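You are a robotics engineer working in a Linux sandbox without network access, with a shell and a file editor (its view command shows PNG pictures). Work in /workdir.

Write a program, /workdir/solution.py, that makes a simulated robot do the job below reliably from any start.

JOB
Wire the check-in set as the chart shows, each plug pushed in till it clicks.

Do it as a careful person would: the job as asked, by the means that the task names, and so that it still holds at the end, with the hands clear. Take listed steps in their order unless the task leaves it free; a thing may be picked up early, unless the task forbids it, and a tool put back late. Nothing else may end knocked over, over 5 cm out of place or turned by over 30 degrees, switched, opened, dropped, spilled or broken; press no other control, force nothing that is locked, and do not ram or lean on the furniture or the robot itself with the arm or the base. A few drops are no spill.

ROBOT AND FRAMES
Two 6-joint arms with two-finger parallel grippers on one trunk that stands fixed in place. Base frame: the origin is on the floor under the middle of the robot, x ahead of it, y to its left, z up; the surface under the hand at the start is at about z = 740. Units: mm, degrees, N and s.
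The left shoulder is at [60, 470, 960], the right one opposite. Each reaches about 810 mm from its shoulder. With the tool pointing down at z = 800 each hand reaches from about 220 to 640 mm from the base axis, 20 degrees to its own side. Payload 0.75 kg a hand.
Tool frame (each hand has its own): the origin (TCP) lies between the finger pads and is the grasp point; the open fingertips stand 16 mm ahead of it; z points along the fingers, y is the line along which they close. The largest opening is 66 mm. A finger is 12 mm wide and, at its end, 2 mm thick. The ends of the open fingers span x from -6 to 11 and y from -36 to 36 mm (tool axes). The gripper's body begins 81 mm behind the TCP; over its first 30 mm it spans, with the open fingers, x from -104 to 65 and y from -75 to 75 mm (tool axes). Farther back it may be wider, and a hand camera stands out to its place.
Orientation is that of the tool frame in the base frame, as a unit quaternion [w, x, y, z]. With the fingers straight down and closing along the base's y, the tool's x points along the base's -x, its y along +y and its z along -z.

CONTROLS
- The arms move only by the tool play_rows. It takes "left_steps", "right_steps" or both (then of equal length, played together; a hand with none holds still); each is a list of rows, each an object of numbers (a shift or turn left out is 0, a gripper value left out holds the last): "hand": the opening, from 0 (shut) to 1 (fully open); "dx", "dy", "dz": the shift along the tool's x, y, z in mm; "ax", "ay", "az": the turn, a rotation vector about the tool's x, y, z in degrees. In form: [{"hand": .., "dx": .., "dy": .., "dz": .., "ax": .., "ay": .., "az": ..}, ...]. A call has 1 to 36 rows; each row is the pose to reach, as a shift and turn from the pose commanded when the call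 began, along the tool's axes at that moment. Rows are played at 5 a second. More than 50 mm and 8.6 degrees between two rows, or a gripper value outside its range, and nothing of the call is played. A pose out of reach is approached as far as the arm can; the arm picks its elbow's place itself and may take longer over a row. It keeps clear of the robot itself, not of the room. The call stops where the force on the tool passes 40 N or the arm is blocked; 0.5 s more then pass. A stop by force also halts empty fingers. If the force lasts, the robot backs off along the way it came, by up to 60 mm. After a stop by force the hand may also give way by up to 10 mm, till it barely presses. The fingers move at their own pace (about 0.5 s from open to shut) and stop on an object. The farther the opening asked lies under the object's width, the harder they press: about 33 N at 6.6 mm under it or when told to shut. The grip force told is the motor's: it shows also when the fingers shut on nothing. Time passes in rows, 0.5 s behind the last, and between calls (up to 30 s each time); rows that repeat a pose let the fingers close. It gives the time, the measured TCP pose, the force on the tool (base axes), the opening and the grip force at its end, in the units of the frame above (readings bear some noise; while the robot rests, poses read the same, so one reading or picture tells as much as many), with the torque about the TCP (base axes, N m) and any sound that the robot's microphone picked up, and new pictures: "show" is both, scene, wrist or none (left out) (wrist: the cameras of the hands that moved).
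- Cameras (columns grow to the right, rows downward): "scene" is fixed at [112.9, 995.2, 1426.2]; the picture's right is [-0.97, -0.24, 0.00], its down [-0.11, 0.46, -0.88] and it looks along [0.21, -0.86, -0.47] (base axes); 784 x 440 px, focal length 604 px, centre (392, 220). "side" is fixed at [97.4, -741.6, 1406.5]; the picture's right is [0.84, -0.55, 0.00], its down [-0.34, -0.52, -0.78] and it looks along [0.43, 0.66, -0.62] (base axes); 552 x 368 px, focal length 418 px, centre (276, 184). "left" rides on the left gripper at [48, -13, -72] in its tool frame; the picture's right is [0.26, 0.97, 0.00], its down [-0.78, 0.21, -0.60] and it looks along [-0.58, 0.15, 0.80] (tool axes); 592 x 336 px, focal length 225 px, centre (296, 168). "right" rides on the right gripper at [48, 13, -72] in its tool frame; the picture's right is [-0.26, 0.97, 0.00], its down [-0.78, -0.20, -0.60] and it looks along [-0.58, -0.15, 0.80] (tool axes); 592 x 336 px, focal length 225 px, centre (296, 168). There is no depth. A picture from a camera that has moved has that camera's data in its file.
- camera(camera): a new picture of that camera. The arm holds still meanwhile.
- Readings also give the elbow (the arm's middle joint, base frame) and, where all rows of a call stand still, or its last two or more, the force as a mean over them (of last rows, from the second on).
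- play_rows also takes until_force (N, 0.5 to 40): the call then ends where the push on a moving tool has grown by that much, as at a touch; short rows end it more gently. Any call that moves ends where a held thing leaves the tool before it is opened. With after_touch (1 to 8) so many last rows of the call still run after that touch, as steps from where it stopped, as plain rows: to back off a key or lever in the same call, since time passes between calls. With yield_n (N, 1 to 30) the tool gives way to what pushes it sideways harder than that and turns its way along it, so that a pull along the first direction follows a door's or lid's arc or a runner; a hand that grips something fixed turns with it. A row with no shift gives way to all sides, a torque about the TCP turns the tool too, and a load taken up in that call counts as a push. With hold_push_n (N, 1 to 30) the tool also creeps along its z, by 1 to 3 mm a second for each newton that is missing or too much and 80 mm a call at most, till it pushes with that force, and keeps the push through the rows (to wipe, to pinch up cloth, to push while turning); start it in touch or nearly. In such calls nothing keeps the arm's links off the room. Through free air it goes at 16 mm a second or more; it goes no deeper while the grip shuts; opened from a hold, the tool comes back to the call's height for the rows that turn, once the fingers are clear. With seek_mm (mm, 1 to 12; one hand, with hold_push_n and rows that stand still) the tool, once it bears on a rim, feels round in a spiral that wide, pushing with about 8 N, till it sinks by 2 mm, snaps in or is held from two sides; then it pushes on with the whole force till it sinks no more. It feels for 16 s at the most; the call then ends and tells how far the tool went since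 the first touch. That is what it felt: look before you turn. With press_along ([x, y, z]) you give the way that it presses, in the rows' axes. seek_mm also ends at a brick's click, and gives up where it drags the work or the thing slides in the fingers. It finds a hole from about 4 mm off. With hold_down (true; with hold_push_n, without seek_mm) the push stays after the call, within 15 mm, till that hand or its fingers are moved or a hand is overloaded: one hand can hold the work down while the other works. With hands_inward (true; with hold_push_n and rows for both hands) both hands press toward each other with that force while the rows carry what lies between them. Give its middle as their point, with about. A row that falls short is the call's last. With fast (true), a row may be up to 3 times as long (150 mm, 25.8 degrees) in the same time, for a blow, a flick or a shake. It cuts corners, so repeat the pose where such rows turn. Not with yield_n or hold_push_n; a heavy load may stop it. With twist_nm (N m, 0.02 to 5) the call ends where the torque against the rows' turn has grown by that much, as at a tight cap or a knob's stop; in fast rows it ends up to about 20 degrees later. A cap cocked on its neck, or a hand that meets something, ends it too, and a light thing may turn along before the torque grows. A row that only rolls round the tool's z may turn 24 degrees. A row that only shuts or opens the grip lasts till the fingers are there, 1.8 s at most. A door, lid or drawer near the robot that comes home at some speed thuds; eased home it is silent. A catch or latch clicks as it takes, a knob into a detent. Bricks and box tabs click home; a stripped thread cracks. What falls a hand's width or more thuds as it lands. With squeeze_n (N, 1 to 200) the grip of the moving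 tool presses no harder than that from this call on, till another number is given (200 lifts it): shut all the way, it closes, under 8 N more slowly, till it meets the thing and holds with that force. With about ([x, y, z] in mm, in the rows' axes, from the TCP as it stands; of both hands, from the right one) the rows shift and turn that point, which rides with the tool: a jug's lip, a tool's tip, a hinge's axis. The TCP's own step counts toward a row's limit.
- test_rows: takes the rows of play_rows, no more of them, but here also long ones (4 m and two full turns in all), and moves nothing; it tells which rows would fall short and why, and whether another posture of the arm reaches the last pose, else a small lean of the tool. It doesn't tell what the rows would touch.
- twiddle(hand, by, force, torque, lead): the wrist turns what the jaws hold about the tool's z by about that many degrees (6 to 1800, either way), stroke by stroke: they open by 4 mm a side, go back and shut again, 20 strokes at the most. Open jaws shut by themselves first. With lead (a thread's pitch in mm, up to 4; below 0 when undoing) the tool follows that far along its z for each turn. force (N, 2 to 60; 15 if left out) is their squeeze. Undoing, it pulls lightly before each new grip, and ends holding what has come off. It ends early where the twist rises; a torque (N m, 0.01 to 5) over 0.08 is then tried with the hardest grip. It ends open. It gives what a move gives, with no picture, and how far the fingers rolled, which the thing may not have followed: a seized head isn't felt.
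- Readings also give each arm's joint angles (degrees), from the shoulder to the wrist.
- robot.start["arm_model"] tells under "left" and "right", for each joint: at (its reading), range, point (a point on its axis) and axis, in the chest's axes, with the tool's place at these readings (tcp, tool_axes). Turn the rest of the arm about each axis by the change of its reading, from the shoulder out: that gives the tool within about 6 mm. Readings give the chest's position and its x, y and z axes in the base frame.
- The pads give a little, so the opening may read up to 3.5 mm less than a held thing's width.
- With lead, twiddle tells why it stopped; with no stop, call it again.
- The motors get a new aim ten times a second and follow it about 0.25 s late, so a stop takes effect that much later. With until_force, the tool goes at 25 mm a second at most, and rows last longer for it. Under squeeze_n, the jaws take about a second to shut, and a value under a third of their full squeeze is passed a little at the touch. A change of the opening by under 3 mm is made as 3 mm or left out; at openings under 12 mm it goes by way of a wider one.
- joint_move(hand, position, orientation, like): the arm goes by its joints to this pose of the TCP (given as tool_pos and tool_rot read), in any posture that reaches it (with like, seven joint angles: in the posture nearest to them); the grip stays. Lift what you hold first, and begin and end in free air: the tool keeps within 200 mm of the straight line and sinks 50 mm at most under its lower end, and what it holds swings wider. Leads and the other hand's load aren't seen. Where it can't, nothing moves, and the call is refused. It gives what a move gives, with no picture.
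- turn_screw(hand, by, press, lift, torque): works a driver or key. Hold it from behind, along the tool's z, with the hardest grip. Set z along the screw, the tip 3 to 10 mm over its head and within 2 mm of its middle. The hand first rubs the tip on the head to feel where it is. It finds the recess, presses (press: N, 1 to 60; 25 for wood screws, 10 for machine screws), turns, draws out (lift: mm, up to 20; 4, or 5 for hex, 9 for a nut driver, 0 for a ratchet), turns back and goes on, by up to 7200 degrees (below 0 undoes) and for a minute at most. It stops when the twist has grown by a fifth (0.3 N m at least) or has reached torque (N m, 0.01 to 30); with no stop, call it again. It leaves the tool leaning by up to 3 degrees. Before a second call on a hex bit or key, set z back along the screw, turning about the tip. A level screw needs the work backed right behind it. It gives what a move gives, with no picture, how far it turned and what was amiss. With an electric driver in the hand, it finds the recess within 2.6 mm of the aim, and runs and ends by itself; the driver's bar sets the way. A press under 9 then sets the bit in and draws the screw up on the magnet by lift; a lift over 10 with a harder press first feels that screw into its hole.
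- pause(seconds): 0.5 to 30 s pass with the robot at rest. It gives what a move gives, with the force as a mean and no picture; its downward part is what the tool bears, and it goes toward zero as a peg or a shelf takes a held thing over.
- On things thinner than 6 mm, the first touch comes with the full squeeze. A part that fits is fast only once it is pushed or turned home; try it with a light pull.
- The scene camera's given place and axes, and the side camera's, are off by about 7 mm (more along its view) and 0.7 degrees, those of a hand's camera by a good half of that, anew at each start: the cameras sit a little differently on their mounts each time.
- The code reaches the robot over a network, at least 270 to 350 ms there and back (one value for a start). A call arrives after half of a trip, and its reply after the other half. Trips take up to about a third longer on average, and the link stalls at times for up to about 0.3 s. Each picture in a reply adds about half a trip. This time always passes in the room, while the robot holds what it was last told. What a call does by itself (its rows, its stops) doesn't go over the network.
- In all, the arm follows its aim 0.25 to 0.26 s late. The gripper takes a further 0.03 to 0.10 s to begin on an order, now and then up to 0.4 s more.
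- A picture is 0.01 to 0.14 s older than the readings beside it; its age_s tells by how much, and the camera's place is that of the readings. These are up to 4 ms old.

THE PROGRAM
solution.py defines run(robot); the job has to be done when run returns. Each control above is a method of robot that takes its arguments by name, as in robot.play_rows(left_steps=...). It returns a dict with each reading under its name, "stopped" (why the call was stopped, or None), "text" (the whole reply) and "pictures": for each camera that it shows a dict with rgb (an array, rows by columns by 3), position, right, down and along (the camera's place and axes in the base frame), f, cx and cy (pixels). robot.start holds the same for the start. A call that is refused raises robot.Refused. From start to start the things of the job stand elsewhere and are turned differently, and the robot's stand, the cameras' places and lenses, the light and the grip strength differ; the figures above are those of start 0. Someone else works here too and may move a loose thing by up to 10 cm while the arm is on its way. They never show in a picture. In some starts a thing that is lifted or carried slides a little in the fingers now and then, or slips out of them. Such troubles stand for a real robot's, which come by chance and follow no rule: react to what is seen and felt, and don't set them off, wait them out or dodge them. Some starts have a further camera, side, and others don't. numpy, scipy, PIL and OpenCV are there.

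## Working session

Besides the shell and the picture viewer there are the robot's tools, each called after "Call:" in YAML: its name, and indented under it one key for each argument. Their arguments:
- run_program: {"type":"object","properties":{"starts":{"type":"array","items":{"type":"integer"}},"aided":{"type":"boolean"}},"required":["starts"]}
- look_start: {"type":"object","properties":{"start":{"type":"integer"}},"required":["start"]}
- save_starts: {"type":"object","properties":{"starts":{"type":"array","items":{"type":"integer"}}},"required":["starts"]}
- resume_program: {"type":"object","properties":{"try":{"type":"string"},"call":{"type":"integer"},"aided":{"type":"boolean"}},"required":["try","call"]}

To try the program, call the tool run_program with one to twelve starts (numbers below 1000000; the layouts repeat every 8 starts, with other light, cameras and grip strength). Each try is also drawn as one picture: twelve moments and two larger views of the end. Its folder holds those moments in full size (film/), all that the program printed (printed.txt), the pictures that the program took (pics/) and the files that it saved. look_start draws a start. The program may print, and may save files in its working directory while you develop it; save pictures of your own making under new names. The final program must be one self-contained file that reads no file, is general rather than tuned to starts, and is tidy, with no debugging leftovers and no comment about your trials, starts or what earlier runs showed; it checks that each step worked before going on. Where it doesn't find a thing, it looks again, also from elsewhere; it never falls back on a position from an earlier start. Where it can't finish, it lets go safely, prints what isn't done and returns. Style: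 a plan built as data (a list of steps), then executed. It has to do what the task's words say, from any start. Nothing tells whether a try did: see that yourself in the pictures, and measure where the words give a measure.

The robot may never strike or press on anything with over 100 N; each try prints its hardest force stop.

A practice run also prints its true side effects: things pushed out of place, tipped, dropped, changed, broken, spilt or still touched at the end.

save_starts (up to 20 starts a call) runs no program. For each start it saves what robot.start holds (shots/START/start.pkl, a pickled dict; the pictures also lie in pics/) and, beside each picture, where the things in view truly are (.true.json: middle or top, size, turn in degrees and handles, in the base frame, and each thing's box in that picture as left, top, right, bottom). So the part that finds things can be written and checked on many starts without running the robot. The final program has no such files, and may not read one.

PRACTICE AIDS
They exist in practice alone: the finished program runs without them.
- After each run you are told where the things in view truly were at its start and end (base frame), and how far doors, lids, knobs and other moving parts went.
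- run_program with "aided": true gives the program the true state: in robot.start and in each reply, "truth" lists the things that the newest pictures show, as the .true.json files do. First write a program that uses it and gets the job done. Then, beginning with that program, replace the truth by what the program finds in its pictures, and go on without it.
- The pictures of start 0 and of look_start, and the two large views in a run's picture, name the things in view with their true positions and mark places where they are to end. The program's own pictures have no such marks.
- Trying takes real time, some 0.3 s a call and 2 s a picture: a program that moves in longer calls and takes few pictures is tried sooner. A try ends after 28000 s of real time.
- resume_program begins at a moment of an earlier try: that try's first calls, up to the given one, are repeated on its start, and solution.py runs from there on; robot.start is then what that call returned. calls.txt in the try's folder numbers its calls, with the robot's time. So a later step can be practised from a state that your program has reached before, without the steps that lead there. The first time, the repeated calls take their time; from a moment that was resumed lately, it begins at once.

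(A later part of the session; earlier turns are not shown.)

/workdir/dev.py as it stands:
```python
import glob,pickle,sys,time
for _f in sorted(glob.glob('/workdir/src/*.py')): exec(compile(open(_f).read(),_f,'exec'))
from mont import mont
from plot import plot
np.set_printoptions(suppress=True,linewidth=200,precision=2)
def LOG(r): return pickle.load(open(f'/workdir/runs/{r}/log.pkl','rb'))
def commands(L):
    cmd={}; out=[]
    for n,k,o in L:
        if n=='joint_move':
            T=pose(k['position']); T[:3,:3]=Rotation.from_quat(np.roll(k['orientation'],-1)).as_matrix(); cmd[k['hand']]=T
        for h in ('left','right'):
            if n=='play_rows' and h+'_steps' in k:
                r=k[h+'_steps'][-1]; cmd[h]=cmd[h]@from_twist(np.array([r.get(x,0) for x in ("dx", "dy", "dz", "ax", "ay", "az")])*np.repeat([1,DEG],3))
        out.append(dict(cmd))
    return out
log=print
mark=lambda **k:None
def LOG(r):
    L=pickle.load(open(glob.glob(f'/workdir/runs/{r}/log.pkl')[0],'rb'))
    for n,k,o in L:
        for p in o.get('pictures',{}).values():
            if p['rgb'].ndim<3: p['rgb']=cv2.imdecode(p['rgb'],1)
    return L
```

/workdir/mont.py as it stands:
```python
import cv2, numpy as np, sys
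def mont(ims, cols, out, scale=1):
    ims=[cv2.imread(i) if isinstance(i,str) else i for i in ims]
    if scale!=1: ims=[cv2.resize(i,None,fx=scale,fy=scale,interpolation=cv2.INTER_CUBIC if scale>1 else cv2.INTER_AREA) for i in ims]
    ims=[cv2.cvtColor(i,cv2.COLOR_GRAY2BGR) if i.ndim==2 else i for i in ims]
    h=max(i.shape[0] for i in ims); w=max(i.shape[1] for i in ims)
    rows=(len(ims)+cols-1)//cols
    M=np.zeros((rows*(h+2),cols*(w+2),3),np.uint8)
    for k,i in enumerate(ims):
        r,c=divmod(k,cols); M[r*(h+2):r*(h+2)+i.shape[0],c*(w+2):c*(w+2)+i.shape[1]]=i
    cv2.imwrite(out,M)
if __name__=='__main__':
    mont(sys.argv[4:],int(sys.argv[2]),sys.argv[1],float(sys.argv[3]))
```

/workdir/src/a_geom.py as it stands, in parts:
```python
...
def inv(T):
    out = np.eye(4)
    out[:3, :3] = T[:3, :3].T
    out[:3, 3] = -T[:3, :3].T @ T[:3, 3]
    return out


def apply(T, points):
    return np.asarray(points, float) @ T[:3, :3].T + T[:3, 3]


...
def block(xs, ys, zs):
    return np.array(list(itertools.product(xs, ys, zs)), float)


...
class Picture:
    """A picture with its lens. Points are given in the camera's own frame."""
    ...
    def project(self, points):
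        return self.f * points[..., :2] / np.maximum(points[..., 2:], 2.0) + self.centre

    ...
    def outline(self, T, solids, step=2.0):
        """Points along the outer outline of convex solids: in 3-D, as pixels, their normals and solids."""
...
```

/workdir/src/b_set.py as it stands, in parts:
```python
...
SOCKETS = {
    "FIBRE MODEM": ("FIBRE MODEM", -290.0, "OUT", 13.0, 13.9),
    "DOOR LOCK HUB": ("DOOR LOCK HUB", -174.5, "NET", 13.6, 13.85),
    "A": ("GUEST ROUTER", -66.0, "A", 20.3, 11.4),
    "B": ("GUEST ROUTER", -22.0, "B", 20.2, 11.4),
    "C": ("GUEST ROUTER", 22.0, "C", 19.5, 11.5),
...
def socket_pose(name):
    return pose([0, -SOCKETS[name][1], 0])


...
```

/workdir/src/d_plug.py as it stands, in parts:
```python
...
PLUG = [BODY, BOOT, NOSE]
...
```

```bash
cd /workdir && grep -v ' held\| lined' runs/009_start1/log.txt | sed 's/(the readings.*)//; s/the force on the tool passed its limit//' | cut -c1-150 | head -130
```

```text
6 mount [ 50.5 -11.3 -71.8] 0.94
8 set 0.34 87
13 mount [ 51.5  12.9 -71. ] 0.98
15 set 0.40 94
22 blue[-127.6   80.1  -38.7][11 -2  4] blue[-112.    -8.6  -38.5][ 9  0 -2] red[-68.5 293.1 -36.6][12  1 -4] red[-47.  205.4 -36.4][12  2 -4] green[-
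30 chart 145 [0.8 1.1 0.4]
30 [('FIBRE MODEM', 'blue', 'B'), ('DOOR LOCK HUB', 'red', 'C'), ('NOISE METER', 'yellow', 'A'), ('CARD WRITER', 'green', 'D')]
31 DOOR LOCK HUB red[-68.7 293.6 -36.1][13  1 -1] direct 0.71 left 22
32  sight red[-68.8 293.5 -36. ][14 -2  0] 2.00
32  room 0.08 -1 7
33  sight red[-69.  293.4 -35.4][14 -1  3] 2.00
42   enter DOOR LOCK HUB (0, 0.2) [ 6.3  0.1 -0.1] [-15.2, 9.6, 5.4] None
43   push 5 [10.8  0.3 -0. ] [-10.9, 4.5, 4.5] snap
47 C red[-46.8 204.6 -36.9][30  1 -3] direct 1.26 left 37
48  sight red[-48.  204.5 -35.5][32 -3 -1] 1.60
48  room 0.50 -7 7
49  sight red[-47.7 204.  -35. ][34 -1  1] 1.84
52 STOP stopped in row 1 (left hand):  at 48 N ; the commanded pose is now the measured one [ 0.4  1.1 -0.1 -0.8 -0.8  0.3]
52 TROUBLE the fingers don't hold the plug alone
56 C red[-39.3 200.2 -36.8][38  1 -1] direct 1.28 left 37
57  sight red[-40.3 200.1 -35.2][40 -1  1] 2.00
57  room 0.29 2 4.50
58  sight red[-39.8 200.2 -35.2][39  0  0] 1.70
59 STOP stopped in row 6 (left hand):  at 40 N ; the commanded pose is now the measured one [ 1.4  2.1 -1.   1.2 -3.1 -0.3]
60 STOP stopped in row 12 (left hand):  at 41 N ; the commanded pose is now the measured one [ 1.5  2.9 -1.3  0.6 -3.  -0.7]
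61 TROUBLE the fingers don't hold the plug alone
65 C red[-39.1 200.2 -36.7][39  1 -2] direct 1.29 left 37
66  sight red[-40.3 200.1 -35.3][40 -1  1] 1.95
66  room 0.26 -1 2.50
67  sight red[-40.2 199.8 -35.1][39 -1 -1] 1.80
69 STOP stopped in row 6 (left hand):  at 40 N ; the commanded pose is now the measured one [ 1.   2.4 -1.1  0.7 -3.  -0.3]
70 TROUBLE the fingers don't hold the plug alone
74 C red[-38.8 200.2 -36.9][40  1 -1] direct 1.30 left 37
75  sight red[-39.9 200.  -35.4][41 -2  1] 1.97
75  room 0.27 -1 2.50
76  sight red[-39.9 199.7 -34.9][40  0 -2] 1.68
77 STOP stopped in row 6 (left hand):  at 40 N ; the commanded pose is now the measured one [ 1.1  1.7 -0.8  0.4 -2.7 -0.1]
79 TROUBLE the fingers don't hold the plug alone
83 C red[-51.7 215.1 -36.7][52  1 -1] direct 1.32 left 37
84  sight red[-52.3 215.4 -35.7][53 -2 -1] 1.99
84  room 0.09 -1 7
85  sight red[-52.5 214.9 -35.4][53 -1  1] 1.86
94   enter C (0, 0.2) [ 2.4 -1.2 -0.7] [-19.5, 22.5, 7.0] None
101   enter C (0, 1.2) [ 2.6 -1.   0.9] [-18.2, 21.4, 6.3] None
108   enter C (1.4, 0.8) [ 3.1 -0.9  1.4] [-14.7, 17.1, 6.5] None
109   push 5 [ 5.6 -0.8  1.3] [-22.6, 22.8, 6.1] None
110   push 12 [ 8.6 -0.5  1.1] [-25.5, 21.3, 5.9] None
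111   push 19 [10.5 -0.   1.5] [-22.8, 14.4, -0.9] snap
115 FIBRE MODEM blue[-126.6   70.3  -37.6][11  2 -3] direct 0.72 left 22
116  sight blue[-126.2   71.1  -37.3][10 -2 -3] 1.98
116  room 0.70 -1 7
117  sight blue[-126.4   71.4  -36.4][10 -2 -1] 1.97
129   enter FIBRE MODEM (0, 0.2) [-0.8 -1.1 -6.1] [-19.8, 6.3, 5.9] None
133   enter FIBRE MODEM (0, 1.2) [-0.8 -1.8 -5.2] [-21.4, 5.3, 5.0] None
143   enter FIBRE MODEM (1.4, 0.8) [-1.  -1.  -4.8] [-19.5, 5.2, 5.6] None
147   enter FIBRE MODEM (-1.4, 0.8) [-0.5 -2.1 -2.8] [-22.2, 7.0, 7.2] None
151   enter FIBRE MODEM (0, -1.2) [-0.7 -2.5 -7.1] [-18.8, 4.2, 5.1] None
158   enter FIBRE MODEM (0, 2.4) [-0.5 -2.2 -1.6] [-20.8, 6.5, 8.4] None
159 TROUBLE the plug won't go into the socket
166 FIBRE MODEM blue[-63.5 292.  -37.8][29  1 -3] direct 0.75 left 22
167  sight blue[-64.2 292.6 -36.5][29 -2  0] 2.00
167  room 0.08 -1 7
168  sight blue[-65.  292.1 -35.3][29 -2  2] 2.00
186   enter FIBRE MODEM (0, 0.2) [ 4.9 -0.1 -0.6] [-16.8, 6.6, 6.5] None
187   push 5 [ 8.1 -0.  -0.6] [-19.2, 4.4, 6.9] None
188   push 12 [10.8  0.5 -0.2] [-20.7, 5.7, 6.2] snap
192 B blue[-109.5   -2.9  -37.9][-44   1   2] direct 0.50 left 22
193  sight blue[-109.4   -4.2  -37.5][-44  -1   0] 2.00
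193  room 0.08 -1 7
194  sight blue[-110.3   -3.5  -36.3][-44  -1   1] 2.00
203   enter B (0, 0.2) [ 1.2 -2.5 -1.2] [-20.1, 19.1, 4.6] None
216   enter B (0, 1.2) [ 5.3 -1.3  3.8] [-20.8, 19.7, 6.7] None
217   push 5 [ 6.3 -1.6  3.8] [-9.9, 3.5, 7.7] None
218   push 12 [10.2 -0.9  3.2] [7.2, -19.3, -0.5] None
219   push 19 [11.9 -0.5  3.4] [-6.6, -9.0, -3.9] snap
224 NOISE METER yellow[ -75.1 -300.9  -36.1][16  0 -2] direct inf right 22
224  rest 0.90 [-130.  -114.5  -35. ] 0.00
225  sight yellow[ -75.2 -300.5  -35.7][16  1 -2] 2.00
225  room 0.12 -1 7
226  sight yellow[ -75.4 -300.5  -35.4][16  0 -4] 2.00
236 NOISE METER yellow[-103.6 -212.2  -36.6][-26   0   4] direct 0.37 right 22
237  sight yellow[-104.1 -213.3  -36.2][-27  -1  -2] 2.00
237  room 0.09 -1 7
238  sight yellow[-104.3 -213.3  -36.1][-27  -2  -3] 2.00
247   enter NOISE METER (0, 0.2) [ 3.8 -0.1 -0.1] [-13.7, -7.7, 4.8] None
248   push 5 [ 7.9 -0.3 -0.3] [-15.7, -6.7, 5.9] None
249   push 12 [ 9.9 -0.7 -0.3] [-21.7, -8.5, 5.1] None
250   push 19 [12.8 -0.8 -0.2] [-23.1, -7.1, 2.7] snap
254 A yellow[-100.5 -100.9  -35.6][63  4 -5] direct inf left 22
254  rest 0.83 [-190.  -14.  -35.] 25.00
255  sight yellow[-101.9  -99.   -35. ][60  8 -9] 1.99
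255  room 0.17 -1 7
256  sight yellow[-101.9  -98.9  -35.2][62  4 -1] 1.84
266 A yellow[-156.9  -36.5  -35.2][86  0 -1] direct inf left 22
266  rest 0.82 [-190.  -14.  -35.] 25.00
267  sight yellow[-157.6  -35.4  -35.1][84  0  0] 2.00
267  room 0.18 -1 7
268  sight yellow[-157.7  -35.1  -34.9][84  1 -1] 1.99
278 A yellow[-147.   -44.6  -35.1][81 -2 -1] direct inf left 22
278  rest 0.82 [-190.  -14.  -35.] 25.00
279  sight yellow[-147.8  -43.1  -35.1][76  3 -1] 1.99
279  room 0.11 -1 7
280  sight yellow[-147.5  -42.6  -35.1][76  3  0] 1.95
290 A yellow[-157.8  -32.7  -34.9][83 -2 -1] direct inf left 22
290  rest 0.82 [-190.  -14.  -35.] 25.00
291  sight yellow[-158.3  -31.5  -35. ][79  0  0] 1.98
291  room 0.14 -1 7
292  sight yellow[-158.5  -31.6  -34.6][79  1 -1] 1.99
302 A yellow[-139.6  -42.1  -35.7][69  2 -1] direct inf left 22
302  rest 0.82 [-190.  -14.  -35.] 25.00
303  sight yellow[-140.6  -40.9  -35.5][69  0 -1] 2.00
303  room 0.18 -1 7
304  sight yellow[-140.5  -41.   -35.5][69  0 -2] 2.00
314 A yellow[-145.9  -42.7  -35.5][72  2 -1] direct inf left 22
314  rest 0.81 [-190.  -14.  -35.] 25.00
315  sight yellow[-146.9  -41.6  -35.3][72  0 -1] 1.99
315  room 0.16 -1 7
316  sight yellow[-147.2  -41.5  -35. ][72  0 -1] 2.00
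326 A yellow[-159.4  -27.8  -35.7][75  2 -1] direct inf left 22
326  rest 0.81 [-190.  -14.  -35.] 25.00
327  sight yellow[-160.   -26.3  -35.6][76  0 -1] 1.98
327  room 0.19 -1 7
328  sight yellow[-160.2  -26.5  -35.2][76 -1 -2] 2.00
357 CARD WRITER green[ -73.3 -173.   -36.7][-13   1  -1] direct 0.66 right 22
358 TROUBLE the plug is not where it was
368 CARD WRITER green[ -73.1 -173.1  -37.1][-13   1  -2] direct 0.65 right 22
369 TROUBLE the plug is not where it was
379 CARD WRITER green[ -72.9 -173.3  -37.5][-13   1  -2] direct 0.66 right 22
380 TROUBLE the plug is not where it was
390 CARD WRITER green[ -73.2 -173.1  -37.1][-13   1  -1] direct 0.66 right 22
```

View /workdir/runs/009_start1/film.png

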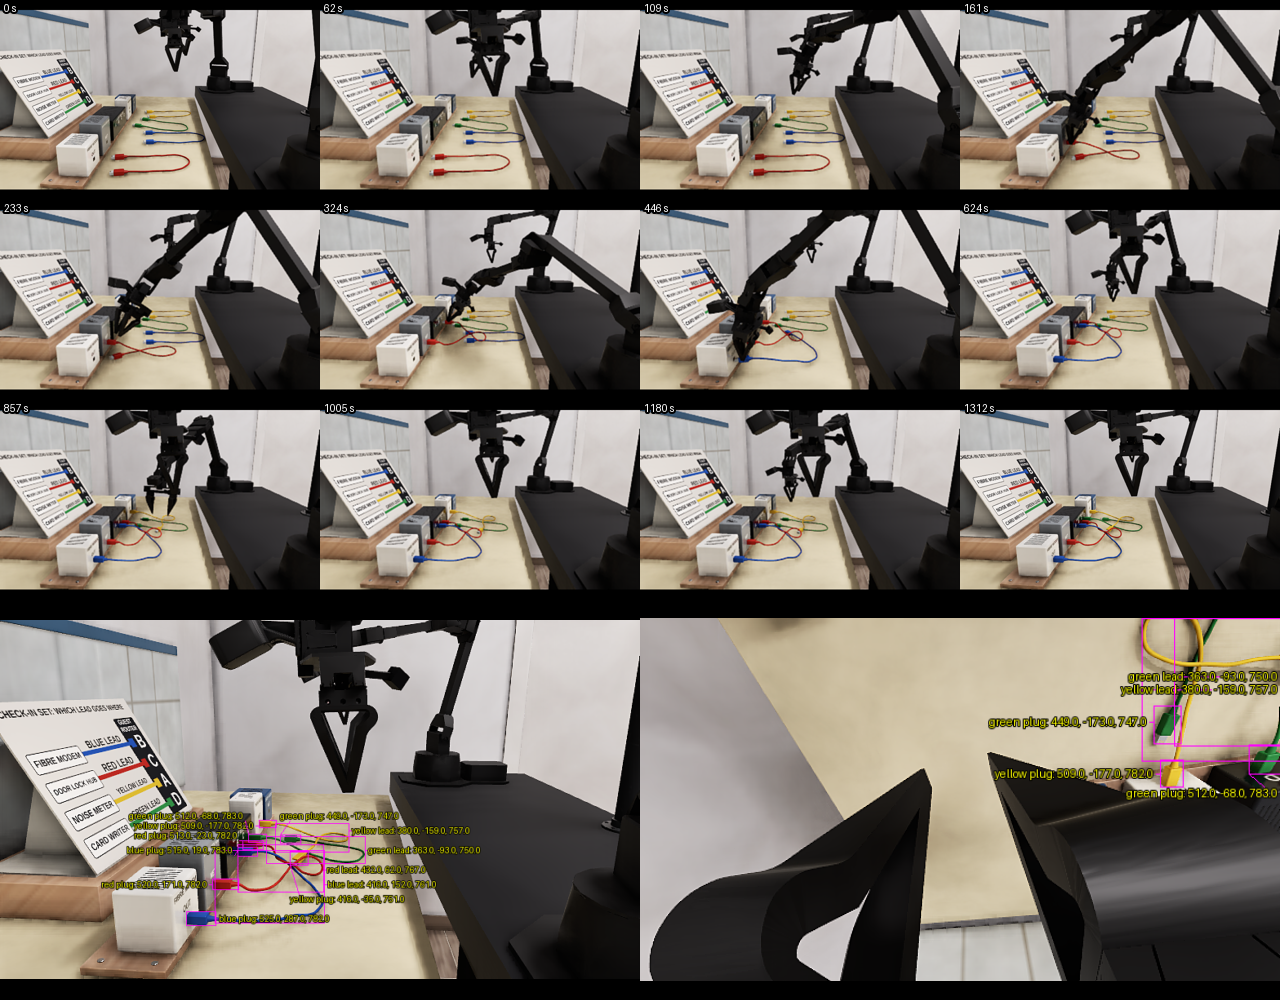

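```bash
cd /workdir && cat > see.py <<'E'
from dev import *
L=LOG(sys.argv[1]); ims=[]; mode=sys.argv[2]
x0,y0,w,hh,z,cols={'z':(236,70,120,130,2.5,4),'m':(196,10,200,180,1.5,4),'f':(0,0,592,336,1,2)}[mode]
for i in map(int,sys.argv[3:]):
    while not L[i][2].get('pictures'): i-=1
    n,k,o=L[i]; h=list(o['pictures'])[0]; pic=Picture(o['pictures'][h]); M=[k['mount'] for n,k,o in L if k.get('h')==h][0]
    c=pic.rgb[y0:y0+hh,x0:x0+w,::-1]; c=255*(c/max(c.max(),100))**.75
    im=cv2.resize(c.astype(np.uint8),None,fx=z,fy=z,interpolation=cv2.INTER_CUBIC)
    def dot(uv,c):
        for u in uv: cv2.circle(im,tuple(np.round((u-[x0,y0]+.5)*z-.5).astype(int)),int(z>2),c,-1)
    if k.get('held') is not None: dot(pic.outline(M@k['held'],PLUG,4)[1],(255,255,0))
    for c,P,s in k.get('plugs',[]): dot(pic.outline(M@inv(k['tool'])@P,PLUG,3)[1],(255,0,255))
    if 'tool' in k:
        for s in SOCKETS: dot(pic.project(apply(M@inv(k['tool'])@socket_pose(s),block([0],[-6.5,6.5],[-4.7,4.7]))),(0,255,0))
    cv2.putText(im,str(i),(5,20),0,.6,(255,0,255)); ims.append(im)
mont(ims,min(cols,len(ims)),'v/a.png')
E
python3 see.py 009_start1 z 120 121 124 131 156 182 201 214; cp v/a.png v/b.png; python3 see.py 009_start1 m 49 52 357 358; python3 mont.py v/a.png 1 1 v/b.png v/a.png; python3 -c "
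import cv2; i=cv2.imread('v/a.png'); cv2.imwrite('v/a.png',i[:930])"; awk '$1>=120 && $1<=135 || $1>=197 && $1<=216' runs/009_start1/log.txt; tail -1 runs/009_start1/log.txt
```

```text
120  held [ 5.4  0.5 13.9] [-1.1 21.6  0.2] 0.96 1 14.10
121  held [ 5.7  0.3 13.4] [-1.4 22.3  0. ] 1.00 1 14.00
123  held [ 5.6  0.3 13.7] [-1.2 21.5  0.1] 0.94 1 14.00
124  held [ 5.6  0.2 12.4] [-1.5 16.8  0. ] 0.86 1 14.00
125   lined [-5.1 -0.8  1.2]
126  held [ 5.6  0.3 14. ] [-0.8 22.2 -0.1] 1.00 1 14.00
127  held [ 5.6  0.2 12.5] [-1.3 17.4 -0.1] 0.78 24 14.00
128   lined [-3.9 -0.4 -0.7]
129   enter FIBRE MODEM (0, 0.2) [-0.8 -1.1 -6.1] [-19.8, 6.3, 5.9] None
130  held [ 5.6  0.3 14.1] [-0.6 22.1  0.2] 1.00 1 14.00
131  held [ 5.7  0.1 12.1] [-1.2 16.2  0. ] 0.85 1 14.00
132   lined [-4.3  0.1  0.7]
133   enter FIBRE MODEM (0, 1.2) [-0.8 -1.8 -5.2] [-21.4, 5.3, 5.0] None
134  held [ 5.7  0.3 14. ] [-0.3 22.2  0.4] 1.00 1 13.90
135  held [ 5.6  0.1 12.3] [-1.1 15.8  0.2] 0.84 1 13.90
197  held [ 5.5  0.3 12. ] [-0.2 21.1  0.1] 1.00 1 13.90
198  held [ 5.2  0.4 12.4] [-0.4 20.5 -0. ] 1.00 1 13.90
200  held [ 5.5  0.4 11.4] [-0.8 18.3  0. ] 0.80 1 13.90
201  held [5.6 0.2 9.9] [-1.1 15.5  0.1] 0.82 1 13.90
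202   lined [-3.9  0.5  0.5]
203   enter B (0, 0.2) [ 1.2 -2.5 -1.2] [-20.1, 19.1, 4.6] None
204  held [ 5.5  0.4 11.9] [-0.2 21.3  0.2] 1.00 1 13.90
205  held [5.7 0.  9.9] [-1.2 15.7 -0.1] 0.83 1 13.90
206   lined [-5.2 -1.3  4.1]
207  held [ 5.5  0.4 11.9] [ 0.  21.5  0.4] 0.99 1 13.90
208  held [5.9 0.1 9.4] [-0.7 15.5  0.2] 0.86 1 13.90
209   lined [-4.5 -1.4  3.6]
210  held [ 5.7  0.3 11.4] [-0.1 22.   0. ] 1.00 1 13.90
211  held [ 5.8 -0.   9.6] [-1.1 16.2 -0.1] 0.83 1 13.90
212   lined [-4.3 -1.   4.3]
213  held [ 5.8  0.3 11.5] [ 0.  22.8  0.3] 1.00 1 13.90
214  held [ 6.  -0.1  9.3] [-1.  16.8 -0.1] 0.86 1 13.90
215   lined [-3.9  0.3  4.7]
216   enter B (0, 1.2) [ 5.3 -1.3  3.8] [-20.8, 19.7, 6.7] None
cpu 91
```

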